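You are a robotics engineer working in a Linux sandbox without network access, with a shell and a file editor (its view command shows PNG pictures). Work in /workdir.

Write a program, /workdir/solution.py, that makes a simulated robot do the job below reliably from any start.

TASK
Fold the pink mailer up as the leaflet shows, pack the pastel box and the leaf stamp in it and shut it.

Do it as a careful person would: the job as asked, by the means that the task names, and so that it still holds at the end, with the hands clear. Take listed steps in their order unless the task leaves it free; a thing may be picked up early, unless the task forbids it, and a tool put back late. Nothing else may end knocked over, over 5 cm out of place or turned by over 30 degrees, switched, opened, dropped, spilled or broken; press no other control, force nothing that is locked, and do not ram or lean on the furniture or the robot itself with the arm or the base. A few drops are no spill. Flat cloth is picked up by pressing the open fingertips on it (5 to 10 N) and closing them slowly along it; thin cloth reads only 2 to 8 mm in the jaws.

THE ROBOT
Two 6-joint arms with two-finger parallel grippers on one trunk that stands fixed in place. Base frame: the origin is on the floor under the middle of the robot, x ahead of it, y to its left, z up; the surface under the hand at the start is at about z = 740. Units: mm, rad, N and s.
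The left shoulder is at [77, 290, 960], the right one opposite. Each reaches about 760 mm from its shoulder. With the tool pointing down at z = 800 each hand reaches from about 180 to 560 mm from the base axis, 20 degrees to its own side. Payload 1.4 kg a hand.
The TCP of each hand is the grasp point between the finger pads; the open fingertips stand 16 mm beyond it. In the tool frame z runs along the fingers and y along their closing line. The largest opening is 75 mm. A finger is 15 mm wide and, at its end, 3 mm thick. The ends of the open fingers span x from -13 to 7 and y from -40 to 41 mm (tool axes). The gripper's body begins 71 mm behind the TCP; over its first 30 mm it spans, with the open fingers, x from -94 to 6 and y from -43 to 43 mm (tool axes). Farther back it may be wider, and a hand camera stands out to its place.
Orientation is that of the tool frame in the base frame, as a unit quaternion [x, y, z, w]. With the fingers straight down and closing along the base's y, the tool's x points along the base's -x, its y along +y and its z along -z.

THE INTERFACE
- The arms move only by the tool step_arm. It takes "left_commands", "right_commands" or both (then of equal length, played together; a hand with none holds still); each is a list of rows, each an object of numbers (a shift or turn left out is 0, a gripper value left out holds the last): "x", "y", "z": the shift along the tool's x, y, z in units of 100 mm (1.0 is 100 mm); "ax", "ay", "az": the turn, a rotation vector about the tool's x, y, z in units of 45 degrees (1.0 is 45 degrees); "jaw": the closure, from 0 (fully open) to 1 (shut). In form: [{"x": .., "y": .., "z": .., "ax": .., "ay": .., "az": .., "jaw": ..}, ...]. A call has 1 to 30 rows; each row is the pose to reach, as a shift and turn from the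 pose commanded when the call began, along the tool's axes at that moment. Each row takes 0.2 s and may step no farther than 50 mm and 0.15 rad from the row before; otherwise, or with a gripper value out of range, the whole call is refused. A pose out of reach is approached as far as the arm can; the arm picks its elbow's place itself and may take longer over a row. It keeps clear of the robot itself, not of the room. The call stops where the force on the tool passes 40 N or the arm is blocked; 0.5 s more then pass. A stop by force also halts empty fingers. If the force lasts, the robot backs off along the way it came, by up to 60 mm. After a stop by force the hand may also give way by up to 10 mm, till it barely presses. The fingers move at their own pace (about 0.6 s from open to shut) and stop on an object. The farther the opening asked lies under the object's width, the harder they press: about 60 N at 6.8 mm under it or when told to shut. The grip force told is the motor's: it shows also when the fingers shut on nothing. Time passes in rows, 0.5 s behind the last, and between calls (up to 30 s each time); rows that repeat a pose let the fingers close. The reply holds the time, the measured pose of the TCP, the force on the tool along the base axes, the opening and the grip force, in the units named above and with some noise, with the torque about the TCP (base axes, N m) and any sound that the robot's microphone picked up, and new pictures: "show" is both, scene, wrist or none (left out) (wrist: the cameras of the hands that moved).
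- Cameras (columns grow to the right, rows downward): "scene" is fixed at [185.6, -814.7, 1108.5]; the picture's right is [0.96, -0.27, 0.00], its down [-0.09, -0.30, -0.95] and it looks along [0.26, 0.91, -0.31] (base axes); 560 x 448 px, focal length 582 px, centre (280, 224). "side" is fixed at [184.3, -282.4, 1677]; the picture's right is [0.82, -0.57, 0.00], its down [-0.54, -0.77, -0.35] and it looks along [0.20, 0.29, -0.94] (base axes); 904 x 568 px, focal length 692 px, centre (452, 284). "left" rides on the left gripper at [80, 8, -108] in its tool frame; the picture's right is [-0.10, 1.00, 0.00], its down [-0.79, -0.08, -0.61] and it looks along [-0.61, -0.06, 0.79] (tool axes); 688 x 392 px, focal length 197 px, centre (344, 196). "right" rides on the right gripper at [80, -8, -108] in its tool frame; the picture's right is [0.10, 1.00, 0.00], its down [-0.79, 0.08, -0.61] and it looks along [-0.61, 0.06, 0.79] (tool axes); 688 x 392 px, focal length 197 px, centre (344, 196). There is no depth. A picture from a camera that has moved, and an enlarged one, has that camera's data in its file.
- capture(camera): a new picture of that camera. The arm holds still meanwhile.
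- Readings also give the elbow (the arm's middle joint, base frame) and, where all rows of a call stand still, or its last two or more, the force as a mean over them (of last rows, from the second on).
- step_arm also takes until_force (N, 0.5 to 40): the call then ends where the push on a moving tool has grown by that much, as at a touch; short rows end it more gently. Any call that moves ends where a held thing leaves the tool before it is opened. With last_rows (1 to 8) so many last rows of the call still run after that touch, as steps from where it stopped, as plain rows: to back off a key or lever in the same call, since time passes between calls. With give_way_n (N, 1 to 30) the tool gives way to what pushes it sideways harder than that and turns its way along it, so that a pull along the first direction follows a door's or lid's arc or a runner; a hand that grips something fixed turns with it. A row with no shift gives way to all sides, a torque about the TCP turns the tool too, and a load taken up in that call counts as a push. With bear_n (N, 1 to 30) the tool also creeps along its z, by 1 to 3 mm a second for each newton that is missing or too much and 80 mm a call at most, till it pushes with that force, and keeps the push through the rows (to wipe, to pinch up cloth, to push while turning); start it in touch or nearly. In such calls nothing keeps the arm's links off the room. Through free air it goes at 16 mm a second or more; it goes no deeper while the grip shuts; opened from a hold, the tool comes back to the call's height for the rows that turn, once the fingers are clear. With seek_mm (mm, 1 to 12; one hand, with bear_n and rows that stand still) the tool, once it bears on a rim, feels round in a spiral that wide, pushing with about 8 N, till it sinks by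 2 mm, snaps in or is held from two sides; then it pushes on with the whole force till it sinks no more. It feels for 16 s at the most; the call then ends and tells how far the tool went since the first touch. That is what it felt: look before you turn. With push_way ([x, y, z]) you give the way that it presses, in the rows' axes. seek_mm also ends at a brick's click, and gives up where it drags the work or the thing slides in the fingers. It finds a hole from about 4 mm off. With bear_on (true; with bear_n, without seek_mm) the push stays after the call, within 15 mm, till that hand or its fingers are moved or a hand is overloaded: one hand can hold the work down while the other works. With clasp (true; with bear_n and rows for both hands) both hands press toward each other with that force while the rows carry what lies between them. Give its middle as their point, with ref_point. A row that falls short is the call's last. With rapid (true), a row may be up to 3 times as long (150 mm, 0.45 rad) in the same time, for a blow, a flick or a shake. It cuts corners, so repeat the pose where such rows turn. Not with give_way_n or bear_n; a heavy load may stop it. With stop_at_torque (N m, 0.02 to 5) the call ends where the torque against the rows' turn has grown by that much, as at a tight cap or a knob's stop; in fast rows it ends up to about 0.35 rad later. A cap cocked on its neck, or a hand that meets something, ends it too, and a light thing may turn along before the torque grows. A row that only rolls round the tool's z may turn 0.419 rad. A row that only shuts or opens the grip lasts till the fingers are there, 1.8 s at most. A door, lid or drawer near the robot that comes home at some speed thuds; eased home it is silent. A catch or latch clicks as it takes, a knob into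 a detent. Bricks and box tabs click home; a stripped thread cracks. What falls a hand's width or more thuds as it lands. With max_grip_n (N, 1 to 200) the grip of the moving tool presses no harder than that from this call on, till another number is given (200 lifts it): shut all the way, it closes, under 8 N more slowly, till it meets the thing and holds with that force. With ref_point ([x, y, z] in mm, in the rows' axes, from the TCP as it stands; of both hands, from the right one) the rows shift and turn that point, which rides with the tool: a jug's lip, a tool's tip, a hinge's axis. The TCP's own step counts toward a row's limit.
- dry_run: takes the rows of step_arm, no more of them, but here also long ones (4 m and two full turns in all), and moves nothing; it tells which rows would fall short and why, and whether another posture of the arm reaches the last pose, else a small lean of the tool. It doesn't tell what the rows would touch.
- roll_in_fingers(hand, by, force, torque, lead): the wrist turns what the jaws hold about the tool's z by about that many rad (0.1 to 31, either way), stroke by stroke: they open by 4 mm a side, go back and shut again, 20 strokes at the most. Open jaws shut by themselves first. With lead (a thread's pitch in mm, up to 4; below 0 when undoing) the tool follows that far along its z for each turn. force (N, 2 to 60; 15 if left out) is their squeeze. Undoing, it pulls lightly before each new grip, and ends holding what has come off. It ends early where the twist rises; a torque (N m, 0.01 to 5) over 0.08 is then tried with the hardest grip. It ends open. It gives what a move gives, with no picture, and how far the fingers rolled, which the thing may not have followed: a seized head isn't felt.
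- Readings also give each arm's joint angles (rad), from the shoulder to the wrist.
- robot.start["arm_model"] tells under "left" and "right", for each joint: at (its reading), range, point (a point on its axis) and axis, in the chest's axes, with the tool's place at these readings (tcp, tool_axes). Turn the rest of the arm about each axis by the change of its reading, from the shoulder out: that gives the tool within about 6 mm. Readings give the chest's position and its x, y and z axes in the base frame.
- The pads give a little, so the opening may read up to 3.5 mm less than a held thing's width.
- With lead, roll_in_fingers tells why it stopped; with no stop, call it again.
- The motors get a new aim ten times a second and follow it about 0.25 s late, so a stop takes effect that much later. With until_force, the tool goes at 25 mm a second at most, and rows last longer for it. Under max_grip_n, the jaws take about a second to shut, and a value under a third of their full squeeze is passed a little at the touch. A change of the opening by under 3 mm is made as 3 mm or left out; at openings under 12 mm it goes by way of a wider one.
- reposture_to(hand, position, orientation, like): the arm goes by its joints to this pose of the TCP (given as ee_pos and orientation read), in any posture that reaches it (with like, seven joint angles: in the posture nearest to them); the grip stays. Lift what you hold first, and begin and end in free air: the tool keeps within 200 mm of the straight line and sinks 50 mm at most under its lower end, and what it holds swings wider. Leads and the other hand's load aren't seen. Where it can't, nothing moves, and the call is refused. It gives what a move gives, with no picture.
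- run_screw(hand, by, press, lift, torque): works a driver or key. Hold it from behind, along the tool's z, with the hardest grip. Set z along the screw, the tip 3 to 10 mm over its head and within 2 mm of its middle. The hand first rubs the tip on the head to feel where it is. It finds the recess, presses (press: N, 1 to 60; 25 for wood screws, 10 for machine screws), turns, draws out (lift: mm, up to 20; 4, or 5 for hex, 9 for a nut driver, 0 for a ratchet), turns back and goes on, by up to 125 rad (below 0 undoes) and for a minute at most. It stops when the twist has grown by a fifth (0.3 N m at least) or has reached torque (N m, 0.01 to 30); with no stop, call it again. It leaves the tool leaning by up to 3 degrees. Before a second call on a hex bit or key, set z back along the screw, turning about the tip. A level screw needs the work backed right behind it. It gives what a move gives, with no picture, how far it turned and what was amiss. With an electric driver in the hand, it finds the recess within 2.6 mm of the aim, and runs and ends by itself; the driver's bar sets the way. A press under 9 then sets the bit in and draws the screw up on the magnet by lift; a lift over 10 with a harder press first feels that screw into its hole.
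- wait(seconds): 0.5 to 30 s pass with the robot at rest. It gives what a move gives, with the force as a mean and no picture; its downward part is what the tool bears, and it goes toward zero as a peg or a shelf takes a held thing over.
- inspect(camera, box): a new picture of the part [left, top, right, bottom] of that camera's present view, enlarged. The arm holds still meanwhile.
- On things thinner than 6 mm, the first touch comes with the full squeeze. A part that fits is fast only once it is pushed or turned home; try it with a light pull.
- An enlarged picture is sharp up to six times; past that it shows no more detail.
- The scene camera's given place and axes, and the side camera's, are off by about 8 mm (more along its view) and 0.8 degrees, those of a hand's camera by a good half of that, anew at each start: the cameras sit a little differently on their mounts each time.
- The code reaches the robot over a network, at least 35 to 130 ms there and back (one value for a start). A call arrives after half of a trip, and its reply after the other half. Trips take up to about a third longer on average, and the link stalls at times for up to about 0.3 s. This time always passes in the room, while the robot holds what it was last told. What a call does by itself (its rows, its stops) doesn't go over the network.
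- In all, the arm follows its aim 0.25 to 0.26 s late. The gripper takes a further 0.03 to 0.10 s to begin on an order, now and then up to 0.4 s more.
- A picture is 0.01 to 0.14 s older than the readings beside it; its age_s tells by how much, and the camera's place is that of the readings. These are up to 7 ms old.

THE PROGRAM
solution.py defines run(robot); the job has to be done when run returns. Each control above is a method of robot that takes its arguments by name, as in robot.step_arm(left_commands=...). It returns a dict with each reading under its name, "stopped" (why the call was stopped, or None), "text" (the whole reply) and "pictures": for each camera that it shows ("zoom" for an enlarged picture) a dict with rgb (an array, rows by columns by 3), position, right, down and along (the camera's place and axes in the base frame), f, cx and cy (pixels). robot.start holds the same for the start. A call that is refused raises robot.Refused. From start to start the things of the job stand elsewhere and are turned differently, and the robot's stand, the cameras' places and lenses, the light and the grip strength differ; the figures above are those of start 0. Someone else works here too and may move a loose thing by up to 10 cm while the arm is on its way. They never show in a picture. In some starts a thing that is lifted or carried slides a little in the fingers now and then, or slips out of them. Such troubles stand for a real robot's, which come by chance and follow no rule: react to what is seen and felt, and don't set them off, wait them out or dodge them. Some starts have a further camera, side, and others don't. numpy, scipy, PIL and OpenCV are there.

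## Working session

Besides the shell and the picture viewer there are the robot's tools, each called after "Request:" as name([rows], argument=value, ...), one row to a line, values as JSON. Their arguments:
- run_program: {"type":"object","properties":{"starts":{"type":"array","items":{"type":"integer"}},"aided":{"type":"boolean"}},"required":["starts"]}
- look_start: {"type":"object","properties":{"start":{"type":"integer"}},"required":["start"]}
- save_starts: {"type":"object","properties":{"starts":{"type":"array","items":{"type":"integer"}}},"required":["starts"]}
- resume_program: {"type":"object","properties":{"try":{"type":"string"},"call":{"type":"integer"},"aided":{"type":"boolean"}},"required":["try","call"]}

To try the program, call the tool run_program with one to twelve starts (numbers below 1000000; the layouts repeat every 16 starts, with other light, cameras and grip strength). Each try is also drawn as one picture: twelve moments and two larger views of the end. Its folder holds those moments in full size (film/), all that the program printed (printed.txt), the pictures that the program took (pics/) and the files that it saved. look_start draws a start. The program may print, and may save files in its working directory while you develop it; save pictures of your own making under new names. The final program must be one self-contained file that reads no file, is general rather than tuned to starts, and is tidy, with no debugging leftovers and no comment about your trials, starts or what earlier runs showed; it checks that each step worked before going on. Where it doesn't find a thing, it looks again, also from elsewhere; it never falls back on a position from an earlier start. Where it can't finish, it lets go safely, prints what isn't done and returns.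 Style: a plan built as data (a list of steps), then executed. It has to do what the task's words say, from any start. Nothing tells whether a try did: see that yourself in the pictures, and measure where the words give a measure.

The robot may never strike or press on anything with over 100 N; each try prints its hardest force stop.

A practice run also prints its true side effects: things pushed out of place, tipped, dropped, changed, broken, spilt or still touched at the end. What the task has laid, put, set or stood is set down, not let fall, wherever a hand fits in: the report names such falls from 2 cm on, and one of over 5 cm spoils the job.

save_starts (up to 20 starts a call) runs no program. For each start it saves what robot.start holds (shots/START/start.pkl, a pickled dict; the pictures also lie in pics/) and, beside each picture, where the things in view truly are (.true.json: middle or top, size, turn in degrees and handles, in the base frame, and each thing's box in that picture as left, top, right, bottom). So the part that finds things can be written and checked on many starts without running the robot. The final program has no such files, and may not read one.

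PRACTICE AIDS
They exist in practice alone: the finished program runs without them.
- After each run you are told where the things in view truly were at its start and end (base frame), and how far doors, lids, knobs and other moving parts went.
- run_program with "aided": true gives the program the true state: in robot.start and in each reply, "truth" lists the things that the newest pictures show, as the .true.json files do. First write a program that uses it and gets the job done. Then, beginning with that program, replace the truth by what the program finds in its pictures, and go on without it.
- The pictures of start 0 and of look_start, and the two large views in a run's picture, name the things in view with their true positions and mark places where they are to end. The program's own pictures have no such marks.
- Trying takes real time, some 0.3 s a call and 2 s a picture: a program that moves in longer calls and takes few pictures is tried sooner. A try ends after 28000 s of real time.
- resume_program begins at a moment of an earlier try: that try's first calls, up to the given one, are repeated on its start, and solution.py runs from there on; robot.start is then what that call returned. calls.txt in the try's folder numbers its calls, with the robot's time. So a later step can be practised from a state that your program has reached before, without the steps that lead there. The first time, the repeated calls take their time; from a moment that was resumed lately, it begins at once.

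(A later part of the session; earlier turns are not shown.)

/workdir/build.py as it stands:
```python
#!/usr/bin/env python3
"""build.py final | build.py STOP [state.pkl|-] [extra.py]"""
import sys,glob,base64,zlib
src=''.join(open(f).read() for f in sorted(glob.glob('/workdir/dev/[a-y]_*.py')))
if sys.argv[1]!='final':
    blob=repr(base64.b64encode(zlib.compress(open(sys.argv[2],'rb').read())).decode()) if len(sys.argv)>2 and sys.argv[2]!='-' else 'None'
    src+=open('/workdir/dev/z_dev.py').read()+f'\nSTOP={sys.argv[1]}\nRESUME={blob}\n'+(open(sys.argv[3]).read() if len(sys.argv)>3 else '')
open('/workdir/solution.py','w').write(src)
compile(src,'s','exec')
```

```bash
cd /workdir && cat runs/105_start281/log.txt | cut -c1-200; cat runs/105_start281/printed.txt
```

```text
[379]1s STEP 11 fold the left wing
[380]   grip_front 7  | R -54,-46,42 m -2,-2,0 f 0,1,-2 w28.0
[381]   grip_front 8 M357,11,2,0 | R -52,-45,41 m 0,-1,-1 f 0,0,-7 w2.4
[382]   fold_wing 15  | L 72,109,108 m -1,0,0 f 1,-1,0
[384]   fold_wing 16 L=-4 lw=162 | L 44,41,114 m 7,0,9 f 3,-2,-2
[385]   fold_wing 17 L=-2 lw=91 | L 13,161,132 m 0,-1,1 f -1,1,0
[387]   let_go 4  | R -51,-43,43 m 1,1,1 f 0,0,0 w24.8
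[391] LOOK 360,2,1 err [ 2.8 -9.5 -1.2] L=-2-0 lbe=89-4 lw=91-4 ri=86+3 2s
[391]64s STEP 11 fold the right wing
[392]   grip_front 7  | L -54,45,42 m -2,1,0 f 0,-1,-1 w24.8
[393]   grip_front 8  | L -52,46,40 m 0,2,-2 f 0,0,-8 w2.4
[394]   fold_wing 15  | R 76,-108,107 m -2,0,2 f -1,0,-1
[396]   fold_wing 16 rw=166 L=-4 | R 44,-44,106 m 2,-3,-1 f 2,1,-1
[397]   fold_wing 17 rw=94 L=-2 | R 16,-162,138 m -2,0,1 f 0,1,0
[399]   let_go 4  | L -51,43,42 m 0,-1,0 f 0,0,0 w24.8
[403] LOOK 361,2,2 err [ 3.1 -9.5 -1.5] L=-2+1 lbe=89-4 lw=91-3 rw=94-2 ri=86+3 2s
```

```bash
cd /workdir && ./build.py final && awk 'length>120' solution.py; diff solution.py old/final_099.py; cp solution.py old/final_106.py; rm -rf old/v106; cp -r dev old/v106
```

```text
1824,1825c1824
<     """Sweep a wing round, nearly flat against the lid, which gives way a little meanwhile. A wing that
<     is part way there hardly resists at first: it is pushed gently, or the fingers would pass its edge."""
---
>     """Sweep a wing round, nearly flat against the lid, which gives way a little meanwhile."""
1827c1826
<     table = table_of((-25, 15, 55, 90, 125, 170), (0, 6, 8, 4, -1, -4), (116, 116, 115, 114, 115, 115),
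---
>     table = table_of((-25, 15, 55, 90, 125, 170), (0, 6, 8, 4, -1, -4), (117, 117, 118, 117, 116, 115),
1830c1829
<     def at(angle, force=2.4):
---
>     def at(angle, force=2.3):
1832,1833d1830
<         if b.folds[wing] > 25:
<             force, give, v = force * np.clip((angle - b.folds[wing]) / 70, 0, 1.1), min(give, 0), v - 2
1835c1832
<         return pushing(m, wing, 156, s * v, under, b.turned(s * roll, ahead, -s * tilt), force)
---
>         return pushing(m, wing, 152, s * v, under, b.turned(s * roll, ahead, -s * tilt), force)
```

Request:
run_program(starts=[284,285,286,287,288,289,290,291,292,293,294,297])

```text
start 284: the program ran to its end; ended at 1248 s after 517 calls; force stops 0; side effects: none; picture: runs/106_start284/film.png
truly, at the start (base frame, mm): pink mailer middle [442.0, 13.0, 741.0], turned -60.0 degrees; pastel box middle [514.0, 311.0, 749.0], turned -84.0 degrees; pink mailer inside top [445.0, 15.0, 743.0], turned -60.0 degrees; leaf stamp middle [540.0, -353.0, 749.0], turned 123.0 degrees; yellow t-shirt middle [522.0, -573.0, 762.0], its own corners (two of the hem, then the upper outer ends) [[471.0, -580.0, 745.0], [490.0, -571.0, 742.0], [560.0, -630.0, 741.0], [438.0, -495.0, 741.0]], the middle of its top edge [570.0, -529.0, 742.0], 22% lying open; pink mailer left inner wall middle [348.0, 173.0, 741.0], turned to -0.0 degrees (shut 90.0, open 0.0); pink mailer left wall top middle [365.0, 145.0, 741.0], turned to -0.0 degrees (shut 90.0, open 0.0); pink mailer left outer wall middle [382.0, 116.0, 741.0], turned to -0.0 degrees (shut 90.0, open 0.0); pink mailer left back ear middle [457.0, 146.0, 741.0], turned to 0.0 degrees (shut 90.0, open 0.0); pink mailer left lid wing middle [532.0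, 181.0, 741.0], turned to 0.0 degrees (shut 90.0, open 0.0)
truly, at the end (base frame, mm): pink mailer middle [354.0, -1.0, 741.0], turned -90.0 degrees; pastel box middle [350.0, 9.0, 752.0], turned -90.0 degrees; pink mailer inside top [358.0, -1.0, 743.0], turned -90.0 degrees; leaf stamp middle [348.0, -12.0, 770.0], turned -90.0 degrees; pink mailer left wall top middle [353.0, 85.0, 802.0], turned to 93.9 degrees (shut 90.0, open 0.0); pink mailer right wall top middle [354.0, -86.0, 802.0], turned to 93.7 degrees (shut 90.0, open 0.0); pink mailer right outer wall middle [354.0, -89.0, 772.0], turned to 89.6 degrees (shut 90.0, open 0.0); pink mailer left outer wall middle [353.0, 88.0, 772.0], turned to 89.6 degrees (shut 90.0, open 0.0); pink mailer right front ear middle [325.0, -86.0, 771.0], turned to 89.4 degrees (shut 90.0, open 0.0); pink mailer left front ear middle [324.0, 84.0, 771.0], turned to 89.4 degrees (shut 90.0, open 0.0); pink mailer right inner wall middle [354.0, -82.0, 772.0], turned to 85.6 degrees (shut 90.0, open 0.0); pink mailer left inner wall middle [353.0, 81.0, 772.0], turned to 85.4 degrees (shut 90.0, open 0.0); pink mailer left lid wing middle [355.0, 75.0, 778.0], turned to 93.2 degrees (shut 90.0, open 0.0); pink mailer right lid wing middle [355.0, -76.0, 778.0], turned to 93.6 degrees (shut 90.0, open 0.0); pink mailer left back ear middle [382.0, 85.0, 770.0], turned to 89.5 degrees (shut 90.0, open 0.0); pink mailer right back ear middle [382.0, -86.0, 770.0], turned to 89.5 degrees (shut 90.0, open 0.0)
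truly, parts that move: pink mailer left inner wall turns from 90 (shut) to 0 (open) degrees: -0 at the start, -0.1 to 110.3 on the way, 85.4 at the end; pink mailer left wall top turns from 90 (shut) to 0 (open) degrees: -0 at the start, -0 to 99.1 on the way, 93.9 at the end; pink mailer left outer wall turns from 90 (shut) to 0 (open) degrees: -0 at the start, -0.2 to 90.4 on the way, 89.6 at the end; pink mailer left back ear turns from 90 (shut) to 0 (open) degrees: 0 at the start, -27.8 to 152.6 on the way, 89.5 at the end; pink mailer left lid wing turns from 90 (shut) to 0 (open) degrees: 0 at the start, 0 to 165.8 on the way, 93.2 at the end; pink mailer right front ear turns from 90 (shut) to 0 (open) degrees: -0 at the start, -31.4 to 155.7 on the way, 89.4 at the end; pink mailer left front ear turns from 90 (shut) to 0 (open) degrees: -0 at the start, -31.4 to 157.7 on the way, 89.4 at the end; pink mailer right inner wall turns from 90 (shut) to 0 (open) degrees: -0 at the start, -0.1 to 110.2 on the way, 85.6 at the end
The mailer is folded, packed and shut.

start 285: the program ran to its end; ended at 1278 s after 524 calls; force stops 0; side effects: none; picture: runs/106_start285/film.png
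truly, at the start (base frame, mm): pink mailer middle [480.0, 21.0, 741.0], turned -127.0 degrees; pastel box middle [537.0, 380.0, 749.0], turned -165.0 degrees; pink mailer inside top [483.0, 18.0, 743.0], turned -127.0 degrees; leaf stamp middle [479.0, -209.0, 749.0], turned -104.0 degrees; yellow t-shirt middle [522.0, -473.0, 762.0], its own corners (two of the hem, then the upper outer ends) [[471.0, -480.0, 745.0], [490.0, -471.0, 742.0], [560.0, -530.0, 741.0], [438.0, -395.0, 741.0]], the middle of its top edge [570.0, -429.0, 742.0], 22% lying open; pink mailer right inner wall middle [367.0, -127.0, 741.0], turned to -0.0 degrees (shut 90.0, open 0.0); pink mailer right wall top middle [387.0, -101.0, 741.0], turned to -0.0 degrees (shut 90.0, open 0.0); pink mailer right back ear middle [479.0, -113.0, 741.0], turned to 0.0 degrees (shut 90.0, open 0.0); pink mailer right outer wall middle [408.0, -74.0, 741.0], turned to -0.0 degrees (shut 90.0, open 0.0); pink mailer right lid wing middle [549.0, -157.0, 741.0], turned to 0.0 degrees (shut 90.0, open 0.0)
truly, at the end (base frame, mm): pink mailer middle [356.0, 2.0, 741.0], turned -88.0 degrees; pastel box middle [353.0, 9.0, 752.0], turned 92.0 degrees; pink mailer inside top [360.0, 2.0, 743.0], turned -88.0 degrees; leaf stamp middle [352.0, -10.0, 770.0], turned -88.0 degrees; pink mailer left wall top middle [353.0, 87.0, 802.0], turned to 94.1 degrees (shut 90.0, open 0.0); pink mailer right wall top middle [358.0, -83.0, 802.0], turned to 93.5 degrees (shut 90.0, open 0.0); pink mailer left outer wall middle [353.0, 90.0, 772.0], turned to 89.6 degrees (shut 90.0, open 0.0); pink mailer right outer wall middle [358.0, -87.0, 772.0], turned to 89.6 degrees (shut 90.0, open 0.0); pink mailer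 right front ear middle [329.0, -84.0, 771.0], turned to 89.4 degrees (shut 90.0, open 0.0); pink mailer left front ear middle [324.0, 86.0, 771.0], turned to 89.4 degrees (shut 90.0, open 0.0); pink mailer left inner wall middle [353.0, 83.0, 772.0], turned to 85.3 degrees (shut 90.0, open 0.0); pink mailer left lid wing middle [355.0, 77.0, 778.0], turned to 95.1 degrees (shut 90.0, open 0.0); pink mailer right inner wall middle [358.0, -80.0, 772.0], turned to 85.8 degrees (shut 90.0, open 0.0); pink mailer right lid wing middle [359.0, -73.0, 778.0], turned to 95.6 degrees (shut 90.0, open 0.0); pink mailer left back ear middle [381.0, 88.0, 770.0], turned to 89.5 degrees (shut 90.0, open 0.0); pink mailer right back ear middle [386.0, -82.0, 770.0], turned to 89.5 degrees (shut 90.0, open 0.0)
truly, parts that move: pink mailer right inner wall turns from 90 (shut) to 0 (open) degrees: -0 at the start, -0.1 to 110.1 on the way, 85.8 at the end; pink mailer right wall top turns from 90 (shut) to 0 (open) degrees: -0 at the start, -0 to 99.4 on the way, 93.5 at the end; pink mailer right back ear turns from 90 (shut) to 0 (open) degrees: 0 at the start, -28.3 to 154.8 on the way, 89.5 at the end; pink mailer right outer wall turns from 90 (shut) to 0 (open) degrees: -0 at the start, -0.2 to 90.4 on the way, 89.6 at the end; pink mailer right lid wing turns from 90 (shut) to 0 (open) degrees: 0 at the start, 0 to 170.6 on the way, 95.6 at the end; pink mailer left front ear turns from 90 (shut) to 0 (open) degrees: -0 at the start, -27.8 to 158.4 on the way, 89.4 at the end; pink mailer front wall turns from 90 (shut) to 0 (open) degrees: 0 at the start, 0 to 148.5 on the way, 89.2 at the end; pink mailer right front ear turns from 90 (shut) to 0 (open) degrees: -0 at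 the start, -27.8 to 157.3 on the way, 89.4 at the end
The mailer is folded, packed and shut.

start 286: the program ran to its end; ended at 1288 s after 517 calls; force stops 0; side effects: none; picture: runs/106_start286/film.png
truly, at the start (base frame, mm): pink mailer middle [316.0, 75.0, 741.0], turned -101.0 degrees; pastel box middle [353.0, 379.0, 749.0], turned 86.0 degrees; pink mailer inside top [320.0, 74.0, 743.0], turned -101.0 degrees; leaf stamp middle [362.0, -282.0, 749.0], turned -84.0 degrees; pink mailer left outer wall middle [340.0, 192.0, 741.0], turned to -0.0 degrees (shut 90.0, open 0.0); pink mailer right outer wall middle [293.0, -42.0, 741.0], turned to -0.0 degrees (shut 90.0, open 0.0); pink mailer right wall top middle [286.0, -75.0, 741.0], turned to -0.0 degrees (shut 90.0, open 0.0); pink mailer left wall top middle [346.0, 225.0, 741.0], turned to -0.0 degrees (shut 90.0, open 0.0); pink mailer right inner wall middle [279.0, -107.0, 741.0], turned to -0.0 degrees (shut 90.0, open 0.0); pink mailer left inner wall middle [353.0, 257.0, 741.0], turned to -0.0 degrees (shut 90.0, open 0.0); pink mailer right front ear middle [216.0, -14.0, 741.0], turned to -0.0 degrees (shut 90.0, open 0.0); pink mailer left back ear middle [416.0, 164.0, 741.0], turned to 0.0 degrees (shut 90.0, open 0.0); pink mailer left front ear middle [258.0, 196.0, 741.0], turned to -0.0 degrees (shut 90.0, open 0.0); pink mailer right back ear middle [374.0, -46.0, 741.0], turned to 0.0 degrees (shut 90.0, open 0.0); pink mailer back wall middle [397.0, 59.0, 741.0], turned to -0.0 degrees (shut 90.0, open 0.0); pink mailer front wall middle [236.0, 91.0, 741.0], turned to 0.0 degrees (shut 90.0, open 0.0)
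truly, at the end (base frame, mm): pink mailer middle [368.0, -2.0, 741.0], turned -90.0 degrees; pastel box middle [367.0, 9.0, 752.0], turned 90.0 degrees; leaf stamp middle [365.0, -17.0, 770.0], turned -89.0 degrees; pink mailer left wall top middle [368.0, 83.0, 802.0], turned to 94.1 degrees (shut 90.0, open 0.0); pink mailer right wall top middle [369.0, -87.0, 802.0], turned to 93.5 degrees (shut 90.0, open 0.0); pink mailer left outer wall middle [368.0, 87.0, 772.0], turned to 89.6 degrees (shut 90.0, open 0.0); pink mailer right outer wall middle [369.0, -90.0, 772.0], turned to 89.6 degrees (shut 90.0, open 0.0); pink mailer left front ear middle [339.0, 83.0, 771.0], turned to 89.4 degrees (shut 90.0, open 0.0); pink mailer right front ear middle [339.0, -87.0, 771.0], turned to 89.4 degrees (shut 90.0, open 0.0); pink mailer left inner wall middle [368.0, 80.0, 772.0], turned to 85.2 degrees (shut 90.0, open 0.0); pink mailer right inner wall middle [369.0, -83.0, 772.0], turned to 85.8 degrees (shut 90.0, open 0.0); pink mailer left lid wing middle [369.0, 74.0, 778.0], turned to 93.9 degrees (shut 90.0, open 0.0); pink mailer right lid wing middle [370.0, -76.0, 778.0], turned to 95.9 degrees (shut 90.0, open 0.0); pink mailer left back ear middle [396.0, 83.0, 770.0], turned to 89.5 degrees (shut 90.0, open 0.0); pink mailer lid middle [369.0, -2.0, 800.0], turned to 91.3 degrees (shut 90.0, open 0.0); pink mailer tuck flap middle [319.0, -2.0, 771.0], turned to 88.3 degrees (shut 90.0, open 0.0)
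truly, parts that move: pink mailer left outer wall turns from 90 (shut) to 0 (open) degrees: -0 at the start, -0.1 to 90.4 on the way, 89.6 at the end; pink mailer right outer wall turns from 90 (shut) to 0 (open) degrees: -0 at the start, -0.2 to 90.4 on the way, 89.6 at the end; pink mailer right wall top turns from 90 (shut) to 0 (open) degrees: -0 at the start, -0 to 99.4 on the way, 93.5 at the end; pink mailer left wall top turns from 90 (shut) to 0 (open) degrees: -0 at the start, -0 to 99.3 on the way, 94.1 at the end; pink mailer right inner wall turns from 90 (shut) to 0 (open) degrees: -0 at the start, -0.1 to 106.7 on the way, 85.8 at the end; pink mailer left inner wall turns from 90 (shut) to 0 (open) degrees: -0 at the start, -0 to 109.8 on the way, 85.2 at the end; pink mailer right front ear turns from 90 (shut) to 0 (open) degrees: -0 at the start, -27.8 to 156.3 on the way, 89.4 at the end; pink mailer left back ear turns from 90 (shut) to 0 (open) degrees: 0 at the start, -33.5 to 151.7 on the way, 89.5 at the end
The mailer is folded, packed and shut.

start 287: the program ran to its end; ended at 1320 s after 558 calls; force stops 0; side effects: none; picture: runs/106_start287/film.png
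truly, at the start (base frame, mm): pink mailer middle [387.0, -31.0, 741.0], turned -69.0 degrees; pastel box middle [442.0, 305.0, 749.0], turned -114.0 degrees; pink mailer inside top [391.0, -30.0, 743.0], turned -69.0 degrees; leaf stamp middle [400.0, -322.0, 749.0], turned -44.0 degrees; pink mailer right front ear middle [351.0, -161.0, 741.0], turned to -0.0 degrees (shut 90.0, open 0.0); pink mailer right outer wall middle [430.0, -142.0, 741.0], turned to -0.0 degrees (shut 90.0, open 0.0); pink mailer right wall top middle [442.0, -174.0, 741.0], turned to -0.0 degrees (shut 90.0, open 0.0); pink mailer right inner wall middle [454.0, -205.0, 741.0], turned to -0.0 degrees (shut 90.0, open 0.0); pink mailer front wall middle [311.0, -61.0, 741.0], turned to 0.0 degrees (shut 90.0, open 0.0); pink mailer right back ear middle [501.0, -103.0, 741.0], turned to 0.0 degrees (shut 90.0, open 0.0); pink mailer left front ear middle [273.0, 40.0, 741.0], turned to -0.0 degrees (shut 90.0, open 0.0); pink mailer back wall middle [464.0, -2.0, 741.0], turned to -0.0 degrees (shut 90.0, open 0.0); pink mailer left wall top middle [332.0, 111.0, 741.0], turned to -0.0 degrees (shut 90.0, open 0.0); pink mailer left outer wall middle [344.0, 80.0, 741.0], turned to -0.0 degrees (shut 90.0, open 0.0); pink mailer left inner wall middle [320.0, 142.0, 741.0], turned to -0.0 degrees (shut 90.0, open 0.0); pink mailer right lid wing middle [574.0, -65.0, 741.0], turned to 0.0 degrees (shut 90.0, open 0.0)
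truly, at the end (base frame, mm): pink mailer middle [359.0, 6.0, 741.0], turned -87.0 degrees; pastel box middle [358.0, 16.0, 752.0], turned -87.0 degrees; pink mailer inside top [363.0, 6.0, 743.0], turned -87.0 degrees; leaf stamp middle [356.0, -2.0, 770.0], turned 93.0 degrees; pink mailer right wall top middle [363.0, -79.0, 802.0], turned to 93.8 degrees (shut 90.0, open 0.0); pink mailer left wall top middle [356.0, 91.0, 802.0], turned to 94.0 degrees (shut 90.0, open 0.0); pink mailer left outer wall middle [355.0, 95.0, 772.0], turned to 89.6 degrees (shut 90.0, open 0.0); pink mailer right outer wall middle [363.0, -82.0, 772.0], turned to 89.6 degrees (shut 90.0, open 0.0); pink mailer left front ear middle [326.0, 90.0, 771.0], turned to 89.4 degrees (shut 90.0, open 0.0); pink mailer right inner wall middle [363.0, -75.0, 772.0], turned to 85.5 degrees (shut 90.0, open 0.0); pink mailer left inner wall middle [356.0, 88.0, 772.0], turned to 85.4 degrees (shut 90.0, open 0.0); pink mailer left lid wing middle [357.0, 82.0, 778.0], turned to 92.8 degrees (shut 90.0, open 0.0); pink mailer right lid wing middle [364.0, -69.0, 778.0], turned to 93.1 degrees (shut 90.0, open 0.0); pink mailer left back ear middle [384.0, 93.0, 770.0], turned to 89.5 degrees (shut 90.0, open 0.0); pink mailer lid middle [360.0, 6.0, 800.0], turned to 91.3 degrees (shut 90.0, open 0.0); pink mailer front wall middle [308.0, 4.0, 772.0], turned to 89.3 degrees (shut 90.0, open 0.0)
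truly, parts that move: pink mailer right front ear turns from 90 (shut) to 0 (open) degrees: -0 at the start, -27.5 to 156.1 on the way, 89.4 at the end; pink mailer right outer wall turns from 90 (shut) to 0 (open) degrees: -0 at the start, -0.2 to 90.4 on the way, 89.6 at the end; pink mailer right wall top turns from 90 (shut) to 0 (open) degrees: -0 at the start, -0 to 99.3 on the way, 93.8 at the end; pink mailer right inner wall turns from 90 (shut) to 0 (open) degrees: -0 at the start, -0 to 110.4 on the way, 85.5 at the end; pink mailer front wall turns from 90 (shut) to 0 (open) degrees: 0 at the start, 0 to 148.1 on the way, 89.3 at the end; pink mailer right back ear turns from 90 (shut) to 0 (open) degrees: 0 at the start, -30.2 to 154.2 on the way, 89.4 at the end; pink mailer left front ear turns from 90 (shut) to 0 (open) degrees: -0 at the start, -27.5 to 157.4 on the way, 89.4 at the end; pink mailer back wall turns from 90 (shut) to 0 (open) degrees: -0 at the start, -0.1 to 148.9 on the way, 91.1 at the end
pack the pastel box: the pastel box is not in the fingers
The mailer is folded, packed and shut.

start 288: the program ran to its end; ended at 1326 s after 570 calls; force stops 0; side effects: none; picture: runs/106_start288/film.png
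truly, at the start (base frame, mm): pink mailer middle [389.0, -2.0, 741.0], turned -70.0 degrees; pastel box middle [403.0, 214.0, 749.0], turned 124.0 degrees; pink mailer inside top [392.0, 0.0, 743.0], turned -70.0 degrees; leaf stamp middle [378.0, -318.0, 749.0], turned -18.0 degrees; pink mailer left wall top middle [336.0, 142.0, 741.0], turned to 0.0 degrees (shut 90.0, open 0.0); pink mailer right front ear middle [350.0, -130.0, 741.0], turned to -0.0 degrees (shut 90.0, open 0.0); pink mailer left inner wall middle [325.0, 173.0, 741.0], turned to 0.0 degrees (shut 90.0, open 0.0); pink mailer left outer wall middle [348.0, 110.0, 741.0], turned to -0.0 degrees (shut 90.0, open 0.0); pink mailer left back ear middle [427.0, 127.0, 741.0], turned to 0.0 degrees (shut 90.0, open 0.0); pink mailer front wall middle [312.0, -30.0, 741.0], turned to 0.0 degrees (shut 90.0, open 0.0); pink mailer right outer wall middle [430.0, -113.0, 741.0], turned to -0.0 degrees (shut 90.0, open 0.0); pink mailer left front ear middle [276.0, 72.0, 741.0], turned to -0.0 degrees (shut 90.0, open 0.0); pink mailer right wall top middle [441.0, -145.0, 741.0], turned to -0.0 degrees (shut 90.0, open 0.0); pink mailer left lid wing middle [507.0, 147.0, 741.0], turned to 0.0 degrees (shut 90.0, open 0.0); pink mailer right inner wall middle [453.0, -176.0, 741.0], turned to -0.0 degrees (shut 90.0, open 0.0); pink mailer back wall middle [466.0, 27.0, 741.0], turned to -0.0 degrees (shut 90.0, open 0.0)
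truly, at the end (base frame, mm): pink mailer middle [362.0, 8.0, 741.0], turned -89.0 degrees; pastel box middle [361.0, 21.0, 752.0], turned 91.0 degrees; pink mailer inside top [366.0, 8.0, 743.0], turned -89.0 degrees; leaf stamp middle [361.0, -6.0, 770.0], turned 91.0 degrees; pink mailer left wall top middle [360.0, 93.0, 802.0], turned to 94.2 degrees (shut 90.0, open 0.0); pink mailer right wall top middle [364.0, -78.0, 802.0], turned to 93.9 degrees (shut 90.0, open 0.0); pink mailer left outer wall middle [360.0, 96.0, 772.0], turned to 89.6 degrees (shut 90.0, open 0.0); pink mailer left front ear middle [331.0, 92.0, 771.0], turned to 89.4 degrees (shut 90.0, open 0.0); pink mailer right outer wall middle [364.0, -81.0, 772.0], turned to 89.6 degrees (shut 90.0, open 0.0); pink mailer right front ear middle [335.0, -78.0, 771.0], turned to 89.4 degrees (shut 90.0, open 0.0); pink mailer left inner wall middle [360.0, 89.0, 772.0], turned to 85.1 degrees (shut 90.0, open 0.0); pink mailer left lid wing middle [361.0, 83.0, 778.0], turned to 93.9 degrees (shut 90.0, open 0.0); pink mailer right inner wall middle [364.0, -74.0, 772.0], turned to 85.4 degrees (shut 90.0, open 0.0); pink mailer right lid wing middle [365.0, -69.0, 778.0], turned to 91.7 degrees (shut 90.0, open 0.0); pink mailer left back ear middle [388.0, 93.0, 770.0], turned to 89.5 degrees (shut 90.0, open 0.0); pink mailer lid middle [362.0, 8.0, 800.0], turned to 91.3 degrees (shut 90.0, open 0.0)
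truly, parts that move: pink mailer left wall top turns from 90 (shut) to 0 (open) degrees: 0 at the start, 0 to 98.3 on the way, 94.2 at the end; pink mailer right front ear turns from 90 (shut) to 0 (open) degrees: -0 at the start, -27.8 to 158 on the way, 89.4 at the end; pink mailer left inner wall turns from 90 (shut) to 0 (open) degrees: 0 at the start, -0.1 to 109.7 on the way, 85.1 at the end; pink mailer left outer wall turns from 90 (shut) to 0 (open) degrees: -0 at the start, -0.2 to 90.4 on the way, 89.6 at the end; pink mailer left back ear turns from 90 (shut) to 0 (open) degrees: 0 at the start, -28.7 to 152.4 on the way, 89.5 at the end; pink mailer front wall turns from 90 (shut) to 0 (open) degrees: 0 at the start, 0 to 148.2 on the way, 89.2 at the end; pink mailer right outer wall turns from 90 (shut) to 0 (open) degrees: -0 at the start, -0.2 to 90.4 on the way, 89.6 at the end; pink mailer left front ear turns from 90 (shut) to 0 (open) degrees: -0 at the start, -27.8 to 157.3 on the way, 89.4 at the end
The mailer is folded, packed and shut.

start 289: the program ran to its end; ended at 1201 s after 506 calls; force stops 0; side effects: none; picture: runs/106_start289/film.png
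truly, at the start (base frame, mm): pink mailer middle [324.0, -104.0, 741.0], turned -112.0 degrees; pastel box middle [292.0, 233.0, 749.0], turned -56.0 degrees; pink mailer inside top [327.0, -105.0, 743.0], turned -112.0 degrees; leaf stamp middle [366.0, -348.0, 749.0], turned -19.0 degrees; pink mailer left front ear middle [290.0, 27.0, 741.0], turned to -0.0 degrees (shut 90.0, open 0.0); pink mailer left outer wall middle [369.0, 6.0, 741.0], turned to -0.0 degrees (shut 90.0, open 0.0); pink mailer front wall middle [248.0, -72.0, 741.0], turned to 0.0 degrees (shut 90.0, open 0.0); pink mailer left wall top middle [382.0, 38.0, 741.0], turned to -0.0 degrees (shut 90.0, open 0.0); pink mailer left inner wall middle [395.0, 68.0, 741.0], turned to -0.0 degrees (shut 90.0, open 0.0); pink mailer right wall top middle [265.0, -245.0, 741.0], turned to -0.0 degrees (shut 90.0, open 0.0); pink mailer right outer wall middle [278.0, -214.0, 741.0], turned to -0.0 degrees (shut 90.0, open 0.0); pink mailer right inner wall middle [253.0, -275.0, 741.0], turned to -0.0 degrees (shut 90.0, open 0.0); pink mailer right back ear middle [357.0, -234.0, 741.0], turned to 0.0 degrees (shut 90.0, open 0.0); pink mailer left back ear middle [439.0, -35.0, 741.0], turned to 0.0 degrees (shut 90.0, open 0.0); pink mailer right front ear middle [208.0, -172.0, 741.0], turned to -0.0 degrees (shut 90.0, open 0.0); pink mailer right lid wing middle [436.0, -257.0, 741.0], turned to 0.0 degrees (shut 90.0, open 0.0)
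truly, at the end (base frame, mm): pink mailer middle [366.0, 1.0, 741.0], turned -90.0 degrees; pastel box middle [365.0, 13.0, 752.0], turned -90.0 degrees; pink mailer inside top [370.0, 1.0, 743.0], turned -90.0 degrees; leaf stamp middle [362.0, -10.0, 770.0], turned 90.0 degrees; pink mailer left wall top middle [366.0, 87.0, 802.0], turned to 94.1 degrees (shut 90.0, open 0.0); pink mailer right wall top middle [366.0, -84.0, 802.0], turned to 93.8 degrees (shut 90.0, open 0.0); pink mailer left outer wall middle [366.0, 90.0, 772.0], turned to 89.6 degrees (shut 90.0, open 0.0); pink mailer left front ear middle [337.0, 87.0, 771.0], turned to 89.4 degrees (shut 90.0, open 0.0); pink mailer right outer wall middle [366.0, -87.0, 772.0], turned to 89.6 degrees (shut 90.0, open 0.0); pink mailer right front ear middle [336.0, -84.0, 771.0], turned to 89.4 degrees (shut 90.0, open 0.0); pink mailer left inner wall middle [366.0, 83.0, 772.0], turned to 85.2 degrees (shut 90.0, open 0.0); pink mailer left lid wing middle [368.0, 77.0, 778.0], turned to 93.3 degrees (shut 90.0, open 0.0); pink mailer right inner wall middle [366.0, -80.0, 772.0], turned to 85.5 degrees (shut 90.0, open 0.0); pink mailer right lid wing middle [367.0, -74.0, 778.0], turned to 94.3 degrees (shut 90.0, open 0.0); pink mailer left back ear middle [395.0, 86.0, 770.0], turned to 89.5 degrees (shut 90.0, open 0.0); pink mailer right back ear middle [394.0, -84.0, 770.0], turned to 89.5 degrees (shut 90.0, open 0.0)
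truly, parts that move: pink mailer left front ear turns from 90 (shut) to 0 (open) degrees: -0 at the start, -28.6 to 161.4 on the way, 89.4 at the end; pink mailer left outer wall turns from 90 (shut) to 0 (open) degrees: -0 at the start, -0.2 to 90.4 on the way, 89.6 at the end; pink mailer front wall turns from 90 (shut) to 0 (open) degrees: 0 at the start, 0 to 148.8 on the way, 89.3 at the end; pink mailer left wall top turns from 90 (shut) to 0 (open) degrees: -0 at the start, -0 to 99.1 on the way, 94.1 at the end; pink mailer left inner wall turns from 90 (shut) to 0 (open) degrees: -0 at the start, -0.1 to 109.9 on the way, 85.2 at the end; pink mailer right wall top turns from 90 (shut) to 0 (open) degrees: -0 at the start, -0 to 99.4 on the way, 93.8 at the end; pink mailer right outer wall turns from 90 (shut) to 0 (open) degrees: -0 at the start, -0.2 to 90.4 on the way, 89.6 at the end; pink mailer right inner wall turns from 90 (shut) to 0 (open) degrees: -0 at the start, -0.1 to 109.9 on the way, 85.5 at the end
The mailer is folded, packed and shut.

start 290: the program ran to its end; ended at 490 s after 255 calls; force stops 0; side effects: none; picture: runs/106_start290/film.png
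truly, at the start (base frame, mm): pink mailer middle [435.0, -46.0, 741.0], turned -65.0 degrees; pastel box middle [500.0, 301.0, 749.0], turned -116.0 degrees; pink mailer inside top [439.0, -45.0, 743.0], turned -65.0 degrees; leaf stamp middle [542.0, -297.0, 749.0], turned -4.0 degrees; pink mailer left inner wall middle [358.0, 123.0, 741.0], turned to -0.0 degrees (shut 90.0, open 0.0); pink mailer left wall top middle [371.0, 93.0, 741.0], turned to -0.0 degrees (shut 90.0, open 0.0); pink mailer left outer wall middle [385.0, 62.0, 741.0], turned to -0.0 degrees (shut 90.0, open 0.0); pink mailer left front ear middle [317.0, 18.0, 741.0], turned to -0.0 degrees (shut 90.0, open 0.0); pink mailer left back ear middle [463.0, 85.0, 741.0], turned to 0.0 degrees (shut 90.0, open 0.0); pink mailer front wall middle [361.0, -80.0, 741.0], turned to 0.0 degrees (shut 90.0, open 0.0); pink mailer left lid wing middle [541.0, 111.0, 741.0], turned to 0.0 degrees (shut 90.0, open 0.0); pink mailer back wall middle [510.0, -12.0, 741.0], turned to -0.0 degrees (shut 90.0, open 0.0); pink mailer lid middle [583.0, 21.0, 741.0], turned to -0.0 degrees (shut 90.0, open 0.0); yellow t-shirt middle [522.0, -573.0, 762.0], its own corners (two of the hem, then the upper outer ends) [[471.0, -580.0, 745.0], [490.0, -571.0, 742.0], [560.0, -630.0, 741.0], [438.0, -495.0, 741.0]], the middle of its top edge [570.0, -529.0, 742.0], 22% lying open; pink mailer right front ear middle [406.0, -178.0, 741.0], turned to -0.0 degrees (shut 90.0, open 0.0); pink mailer right outer wall middle [485.0, -155.0, 741.0], turned to -0.0 degrees (shut 90.0, open 0.0)
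truly, at the end (base frame, mm): pink mailer middle [352.0, 8.0, 769.0], turned -96.0 degrees; pastel box middle [517.0, 301.0, 749.0], turned -90.0 degrees; pink mailer inside top [357.0, 7.0, 768.0], turned -96.0 degrees; leaf stamp middle [542.0, -297.0, 749.0], turned -4.0 degrees; pink mailer left front ear middle [324.0, 119.0, 825.0], turned to -1.3 degrees (shut 90.0, open 0.0); pink mailer right inner wall middle [331.0, -177.0, 769.0], turned to -0.0 degrees (shut 90.0, open 0.0); pink mailer left inner wall middle [374.0, 192.0, 769.0], turned to -0.0 degrees (shut 90.0, open 0.0); pink mailer right front ear middle [301.0, -95.0, 825.0], turned to 0.3 degrees (shut 90.0, open 0.0); pink mailer left wall top middle [370.0, 160.0, 769.0], turned to 0.2 degrees (shut 90.0, open 0.0); pink mailer right wall top middle [335.0, -144.0, 769.0], turned to 0.1 degrees (shut 90.0, open 0.0); pink mailer left outer wall middle [366.0, 126.0, 769.0], turned to 0.3 degrees (shut 90.0, open 0.0); pink mailer right outer wall middle [339.0, -111.0, 769.0], turned to -0.0 degrees (shut 90.0, open 0.0); pink mailer right back ear middle [413.0, -107.0, 742.0], turned to 0.4 degrees (shut 90.0, open 0.0); pink mailer front wall middle [313.0, 12.0, 826.0], turned to 66.2 degrees (shut 90.0, open 0.0); pink mailer left back ear middle [437.0, 106.0, 742.0], turned to 1.1 degrees (shut 90.0, open 0.0); pink mailer right lid wing middle [495.0, -109.0, 742.0], turned to 1.1 degrees (shut 90.0, open 0.0)
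truly, parts that move: pink mailer left inner wall turns from 90 (shut) to 0 (open) degrees: -0 at the start, -0 to -0 on the way, -0 at the end; pink mailer left wall top turns from 90 (shut) to 0 (open) degrees: -0 at the start, -0 to 0.3 on the way, 0.2 at the end; pink mailer left outer wall turns from 90 (shut) to 0 (open) degrees: -0 at the start, -0.1 to 3.3 on the way, 0.3 at the end; pink mailer left front ear turns from 90 (shut) to 0 (open) degrees: -0 at the start, -4 to 0.1 on the way, -1.3 at the end; pink mailer left back ear turns from 90 (shut) to 0 (open) degrees: 0 at the start, 0 to 3.1 on the way, 1.1 at the end; pink mailer front wall turns from 90 (shut) to 0 (open) degrees: 0 at the start, 0 to 131.5 on the way, 66.2 at the end; pink mailer left lid wing turns from 90 (shut) to 0 (open) degrees: 0 at the start, 0 to 2.3 on the way, 1.1 at the end; pink mailer back wall turns from 90 (shut) to 0 (open) degrees: -0 at the start, -0.3 to 67.4 on the way, 31.2 at the end
Stopped: the mailer is not to be made out. Not done: raise the back wall; set the back wall upright; set the front wall upright; fold the right ears in; fold the left ears in; square the front and back walls; roll the left side wall over its ears; roll the right side wall over its ears; fold the left wing; fold the right wing; fold the tuck flap; pack the pastel box; pack the leaf stamp; shut the lid.

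start 291: the program ran to its end; ended at 1221 s after 521 calls; force stops 0; side effects: none; picture: runs/106_start291/film.png
truly, at the start (base frame, mm): pink mailer middle [375.0, -65.0, 741.0], turned -95.0 degrees; pastel box middle [371.0, 290.0, 749.0], turned -29.0 degrees; pink mailer inside top [379.0, -66.0, 743.0], turned -95.0 degrees; leaf stamp middle [412.0, -328.0, 749.0], turned -77.0 degrees; pink mailer left front ear middle [303.0, 48.0, 741.0], turned to -0.0 degrees (shut 90.0, open 0.0); pink mailer left wall top middle [387.0, 87.0, 741.0], turned to -0.0 degrees (shut 90.0, open 0.0); pink mailer left outer wall middle [384.0, 53.0, 741.0], turned to -0.0 degrees (shut 90.0, open 0.0); pink mailer left inner wall middle [389.0, 120.0, 741.0], turned to -0.0 degrees (shut 90.0, open 0.0); pink mailer front wall middle [293.0, -59.0, 741.0], turned to 0.0 degrees (shut 90.0, open 0.0); pink mailer left back ear middle [463.0, 35.0, 741.0], turned to 0.0 degrees (shut 90.0, open 0.0); pink mailer back wall middle [457.0, -72.0, 741.0], turned to -0.0 degrees (shut 90.0, open 0.0); pink mailer left lid wing middle [544.0, 21.0, 741.0], turned to 0.0 degrees (shut 90.0, open 0.0); pink mailer right front ear middle [286.0, -166.0, 741.0], turned to -0.0 degrees (shut 90.0, open 0.0); pink mailer lid middle [537.0, -78.0, 741.0], turned to -0.0 degrees (shut 90.0, open 0.0); yellow t-shirt middle [472.0, -573.0, 762.0], its own corners (two of the hem, then the upper outer ends) [[421.0, -580.0, 745.0], [440.0, -571.0, 742.0], [510.0, -630.0, 741.0], [388.0, -495.0, 741.0]], the middle of its top edge [520.0, -529.0, 742.0], 22% lying open; pink mailer right outer wall middle [365.0, -184.0, 741.0], turned to -0.0 degrees (shut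 90.0, open 0.0)
truly, at the end (base frame, mm): pink mailer middle [368.0, 0.0, 741.0], turned -90.0 degrees; pastel box middle [367.0, 8.0, 752.0], turned -90.0 degrees; pink mailer inside top [372.0, 0.0, 743.0], turned -90.0 degrees; leaf stamp middle [364.0, -11.0, 770.0], turned 90.0 degrees; pink mailer left wall top middle [368.0, 85.0, 802.0], turned to 94.3 degrees (shut 90.0, open 0.0); pink mailer right wall top middle [368.0, -85.0, 802.0], turned to 93.2 degrees (shut 90.0, open 0.0); pink mailer left outer wall middle [368.0, 88.0, 772.0], turned to 89.6 degrees (shut 90.0, open 0.0); pink mailer right outer wall middle [368.0, -89.0, 772.0], turned to 89.6 degrees (shut 90.0, open 0.0); pink mailer right front ear middle [339.0, -86.0, 771.0], turned to 89.4 degrees (shut 90.0, open 0.0); pink mailer left front ear middle [338.0, 85.0, 771.0], turned to 89.4 degrees (shut 90.0, open 0.0); pink mailer left inner wall middle [368.0, 81.0, 772.0], turned to 85.0 degrees (shut 90.0, open 0.0); pink mailer right inner wall middle [368.0, -82.0, 772.0], turned to 86.1 degrees (shut 90.0, open 0.0); pink mailer left lid wing middle [369.0, 75.0, 778.0], turned to 93.8 degrees (shut 90.0, open 0.0); pink mailer right lid wing middle [370.0, -77.0, 778.0], turned to 91.8 degrees (shut 90.0, open 0.0); pink mailer left back ear middle [396.0, 85.0, 770.0], turned to 89.5 degrees (shut 90.0, open 0.0); pink mailer right back ear middle [397.0, -85.0, 770.0], turned to 89.5 degrees (shut 90.0, open 0.0)
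truly, parts that move: pink mailer left front ear turns from 90 (shut) to 0 (open) degrees: -0 at the start, -27.6 to 157.3 on the way, 89.4 at the end; pink mailer left wall top turns from 90 (shut) to 0 (open) degrees: -0 at the start, -0 to 98.2 on the way, 94.3 at the end; pink mailer left outer wall turns from 90 (shut) to 0 (open) degrees: -0 at the start, -0.2 to 90.4 on the way, 89.6 at the end; pink mailer left inner wall turns from 90 (shut) to 0 (open) degrees: -0 at the start, -0 to 109.2 on the way, 85 at the end; pink mailer front wall turns from 90 (shut) to 0 (open) degrees: 0 at the start, 0 to 148.1 on the way, 89.3 at the end; pink mailer left back ear turns from 90 (shut) to 0 (open) degrees: 0 at the start, -28.2 to 154.1 on the way, 89.5 at the end; pink mailer back wall turns from 90 (shut) to 0 (open) degrees: -0 at the start, -0.1 to 148.5 on the way, 91.1 at the end; pink mailer left lid wing turns from 90 (shut) to 0 (open) degrees: 0 at the start, 0 to 166.6 on the way, 93.8 at the end
The mailer is folded, packed and shut.

start 292: the program ran to its end; ended at 1228 s after 523 calls; force stops 1, the hardest at 40 N; side effects: none; picture: runs/106_start292/film.png
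truly, at the start (base frame, mm): pink mailer middle [253.0, -47.0, 741.0], turned -113.0 degrees; pastel box middle [300.0, 261.0, 749.0], turned -157.0 degrees; pink mailer inside top [257.0, -49.0, 743.0], turned -113.0 degrees; leaf stamp middle [315.0, -364.0, 749.0], turned 52.0 degrees; pink mailer left inner wall middle [326.0, 124.0, 741.0], turned to -0.0 degrees (shut 90.0, open 0.0); pink mailer left wall top middle [313.0, 93.0, 741.0], turned to -0.0 degrees (shut 90.0, open 0.0); pink mailer right lid wing middle [363.0, -202.0, 741.0], turned to 0.0 degrees (shut 90.0, open 0.0); pink mailer left outer wall middle [300.0, 62.0, 741.0], turned to -0.0 degrees (shut 90.0, open 0.0); pink mailer right back ear middle [285.0, -178.0, 741.0], turned to 0.0 degrees (shut 90.0, open 0.0); pink mailer lid middle [402.0, -111.0, 741.0], turned to -0.0 degrees (shut 90.0, open 0.0); pink mailer back wall middle [329.0, -79.0, 741.0], turned to -0.0 degrees (shut 90.0, open 0.0); pink mailer left front ear middle [221.0, 83.0, 741.0], turned to -0.0 degrees (shut 90.0, open 0.0); pink mailer left back ear middle [369.0, 20.0, 741.0], turned to 0.0 degrees (shut 90.0, open 0.0); pink mailer tuck flap middle [473.0, -141.0, 741.0], turned to -0.0 degrees (shut 90.0, open 0.0); pink mailer right outer wall middle [206.0, -157.0, 741.0], turned to -0.0 degrees (shut 90.0, open 0.0); pink mailer right wall top middle [193.0, -188.0, 741.0], turned to -0.0 degrees (shut 90.0, open 0.0)
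truly, at the end (base frame, mm): pink mailer middle [365.0, -5.0, 741.0], turned -91.0 degrees; pastel box middle [363.0, 8.0, 752.0], turned -90.0 degrees; pink mailer inside top [369.0, -5.0, 743.0], turned -91.0 degrees; pink mailer right wall top middle [364.0, -90.0, 802.0], turned to 93.5 degrees (shut 90.0, open 0.0); pink mailer left wall top middle [366.0, 80.0, 802.0], turned to 92.2 degrees (shut 90.0, open 0.0); pink mailer right outer wall middle [364.0, -93.0, 772.0], turned to 89.6 degrees (shut 90.0, open 0.0); pink mailer left outer wall middle [366.0, 84.0, 772.0], turned to 89.6 degrees (shut 90.0, open 0.0); pink mailer left front ear middle [337.0, 81.0, 771.0], turned to 89.4 degrees (shut 90.0, open 0.0); pink mailer right inner wall middle [364.0, -86.0, 772.0], turned to 85.8 degrees (shut 90.0, open 0.0); pink mailer right lid wing middle [366.0, -80.0, 778.0], turned to 95.6 degrees (shut 90.0, open 0.0); pink mailer left inner wall middle [366.0, 77.0, 773.0], turned to 87.1 degrees (shut 90.0, open 0.0); pink mailer left lid wing middle [367.0, 72.0, 778.0], turned to 91.1 degrees (shut 90.0, open 0.0); pink mailer right back ear middle [393.0, -90.0, 770.0], turned to 89.5 degrees (shut 90.0, open 0.0); pink mailer left back ear middle [395.0, 80.0, 770.0], turned to 89.5 degrees (shut 90.0, open 0.0); pink mailer lid middle [366.0, -5.0, 800.0], turned to 91.3 degrees (shut 90.0, open 0.0); pink mailer tuck flap middle [316.0, -4.0, 771.0], turned to 88.3 degrees (shut 90.0, open 0.0)
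truly, parts that move: pink mailer left inner wall turns from 90 (shut) to 0 (open) degrees: -0 at the start, -0 to 110.1 on the way, 87.1 at the end; pink mailer left wall top turns from 90 (shut) to 0 (open) degrees: -0 at the start, -0 to 99.1 on the way, 92.2 at the end; pink mailer right lid wing turns from 90 (shut) to 0 (open) degrees: 0 at the start, -1.5 to 169.7 on the way, 95.6 at the end; pink mailer left outer wall turns from 90 (shut) to 0 (open) degrees: -0 at the start, -0.1 to 90.4 on the way, 89.6 at the end; pink mailer right back ear turns from 90 (shut) to 0 (open) degrees: 0 at the start, -34.4 to 155.9 on the way, 89.5 at the end; pink mailer lid turns from 90 (shut) to 0 (open) degrees: -0 at the start, -55.5 to 91.4 on the way, 91.3 at the end; pink mailer back wall turns from 90 (shut) to 0 (open) degrees: -0 at the start, -0.1 to 150 on the way, 91.2 at the end; pink mailer left front ear turns from 90 (shut) to 0 (open) degrees: -0 at the start, -29.1 to 159.9 on the way, 89.4 at the end
roll the left side wall over its ears: stopped in row 5 (right hand): the force on the tool passed its limit at 40 N (the readings are from after the stop); the commanded pose is now the measured one
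The mailer is folded, packed and shut.

start 293: the program ran to its end; ended at 1279 s after 545 calls; force stops 0; side effects: none; picture: runs/106_start293/film.png
truly, at the start (base frame, mm): pink mailer middle [475.0, 0.0, 741.0], turned -54.0 degrees; pastel box middle [535.0, 397.0, 749.0], turned -69.0 degrees; pink mailer inside top [478.0, 2.0, 743.0], turned -54.0 degrees; leaf stamp middle [515.0, -195.0, 749.0], turned -39.0 degrees; pink mailer left inner wall middle [365.0, 150.0, 741.0], turned to -0.0 degrees (shut 90.0, open 0.0); pink mailer left wall top middle [384.0, 123.0, 741.0], turned to -0.0 degrees (shut 90.0, open 0.0); pink mailer left outer wall middle [404.0, 96.0, 741.0], turned to -0.0 degrees (shut 90.0, open 0.0); pink mailer left back ear middle [476.0, 134.0, 741.0], turned to 0.0 degrees (shut 90.0, open 0.0); pink mailer left front ear middle [346.0, 39.0, 741.0], turned to -0.0 degrees (shut 90.0, open 0.0); pink mailer left lid wing middle [547.0, 176.0, 741.0], turned to 0.0 degrees (shut 90.0, open 0.0); yellow t-shirt middle [572.0, -473.0, 762.0], its own corners (two of the hem, then the upper outer ends) [[521.0, -480.0, 745.0], [540.0, -471.0, 742.0], [610.0, -530.0, 741.0], [488.0, -395.0, 741.0]], the middle of its top edge [620.0, -429.0, 742.0], 22% lying open; pink mailer back wall middle [541.0, 49.0, 741.0], turned to -0.0 degrees (shut 90.0, open 0.0); pink mailer front wall middle [409.0, -49.0, 741.0], turned to 0.0 degrees (shut 90.0, open 0.0); pink mailer lid middle [606.0, 96.0, 741.0], turned to -0.0 degrees (shut 90.0, open 0.0); pink mailer tuck flap middle [667.0, 142.0, 741.0], turned to -0.0 degrees (shut 90.0, open 0.0); pink mailer right back ear middle [603.0, -39.0, 741.0],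 turned to 0.0 degrees (shut 90.0, open 0.0)
truly, at the end (base frame, mm): pink mailer middle [407.0, -6.0, 741.0], turned -91.0 degrees; pastel box middle [406.0, 4.0, 752.0], turned -91.0 degrees; pink mailer inside top [411.0, -6.0, 743.0], turned -91.0 degrees; leaf stamp middle [404.0, -18.0, 770.0], turned 89.0 degrees; pink mailer right wall top middle [406.0, -91.0, 802.0], turned to 93.3 degrees (shut 90.0, open 0.0); pink mailer left wall top middle [408.0, 79.0, 802.0], turned to 94.2 degrees (shut 90.0, open 0.0); pink mailer right outer wall middle [406.0, -94.0, 772.0], turned to 89.6 degrees (shut 90.0, open 0.0); pink mailer left outer wall middle [408.0, 83.0, 772.0], turned to 89.6 degrees (shut 90.0, open 0.0); pink mailer right front ear middle [377.0, -91.0, 771.0], turned to 89.4 degrees (shut 90.0, open 0.0); pink mailer left front ear middle [379.0, 80.0, 771.0], turned to 89.4 degrees (shut 90.0, open 0.0); pink mailer right inner wall middle [406.0, -87.0, 772.0], turned to 86.0 degrees (shut 90.0, open 0.0); pink mailer left inner wall middle [408.0, 75.0, 772.0], turned to 85.2 degrees (shut 90.0, open 0.0); pink mailer right lid wing middle [407.0, -81.0, 778.0], turned to 95.5 degrees (shut 90.0, open 0.0); pink mailer left lid wing middle [409.0, 69.0, 778.0], turned to 95.6 degrees (shut 90.0, open 0.0); pink mailer right back ear middle [434.0, -91.0, 770.0], turned to 89.5 degrees (shut 90.0, open 0.0); pink mailer left back ear middle [436.0, 79.0, 770.0], turned to 89.5 degrees (shut 90.0, open 0.0)
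truly, parts that move: pink mailer left inner wall turns from 90 (shut) to 0 (open) degrees: -0 at the start, -0.1 to 109.4 on the way, 85.2 at the end; pink mailer left wall top turns from 90 (shut) to 0 (open) degrees: -0 at the start, -0 to 99.3 on the way, 94.2 at the end; pink mailer left outer wall turns from 90 (shut) to 0 (open) degrees: -0 at the start, -0.2 to 90.4 on the way, 89.6 at the end; pink mailer left back ear turns from 90 (shut) to 0 (open) degrees: 0 at the start, -29.3 to 154.6 on the way, 89.5 at the end; pink mailer left front ear turns from 90 (shut) to 0 (open) degrees: -0 at the start, -30.2 to 158.8 on the way, 89.4 at the end; pink mailer left lid wing turns from 90 (shut) to 0 (open) degrees: 0 at the start, 0 to 171.1 on the way, 95.6 at the end; pink mailer back wall turns from 90 (shut) to 0 (open) degrees: -0 at the start, -0.1 to 148.8 on the way, 91.1 at the end; pink mailer front wall turns from 90 (shut) to 0 (open) degrees: 0 at the start, 0 to 149.2 on the way, 89.3 at the end
pack the pastel box: the pastel box is not in the fingers
The mailer is folded, packed and shut.

start 294: the program ran to its end; ended at 1374 s after 558 calls; force stops 0; side effects: none; picture: runs/106_start294/film.png
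truly, at the start (base frame, mm): pink mailer middle [271.0, -161.0, 741.0], turned -129.0 degrees; pastel box middle [322.0, 187.0, 749.0], turned -80.0 degrees; pink mailer inside top [274.0, -164.0, 743.0], turned -129.0 degrees; leaf stamp middle [374.0, -430.0, 749.0], turned -163.0 degrees; pink mailer left front ear middle [274.0, -27.0, 741.0], turned to -0.0 degrees (shut 90.0, open 0.0); pink mailer left outer wall middle [345.0, -68.0, 741.0], turned to -0.0 degrees (shut 90.0, open 0.0); pink mailer front wall middle [207.0, -110.0, 741.0], turned to 0.0 degrees (shut 90.0, open 0.0); pink mailer left wall top middle [366.0, -42.0, 741.0], turned to -0.0 degrees (shut 90.0, open 0.0); pink mailer left inner wall middle [386.0, -16.0, 741.0], turned to -0.0 degrees (shut 90.0, open 0.0); yellow t-shirt middle [372.0, -673.0, 762.0], its own corners (two of the hem, then the upper outer ends) [[321.0, -680.0, 745.0], [340.0, -671.0, 742.0], [410.0, -730.0, 741.0], [288.0, -595.0, 741.0]], the middle of its top edge [420.0, -629.0, 742.0], 22% lying open; pink mailer left back ear middle [401.0, -127.0, 741.0], turned to 0.0 degrees (shut 90.0, open 0.0); pink mailer back wall middle [335.0, -212.0, 741.0], turned to -0.0 degrees (shut 90.0, open 0.0); pink mailer right front ear middle [141.0, -195.0, 741.0], turned to -0.0 degrees (shut 90.0, open 0.0); pink mailer right outer wall middle [196.0, -254.0, 741.0], turned to -0.0 degrees (shut 90.0, open 0.0); pink mailer left lid wing middle [460.0, -185.0, 741.0], turned to 0.0 degrees (shut 90.0, open 0.0); pink mailer right back ear middle [267.0, -296.0, 741.0], turned to 0.0 degrees (shut 90.0, open 0.0)
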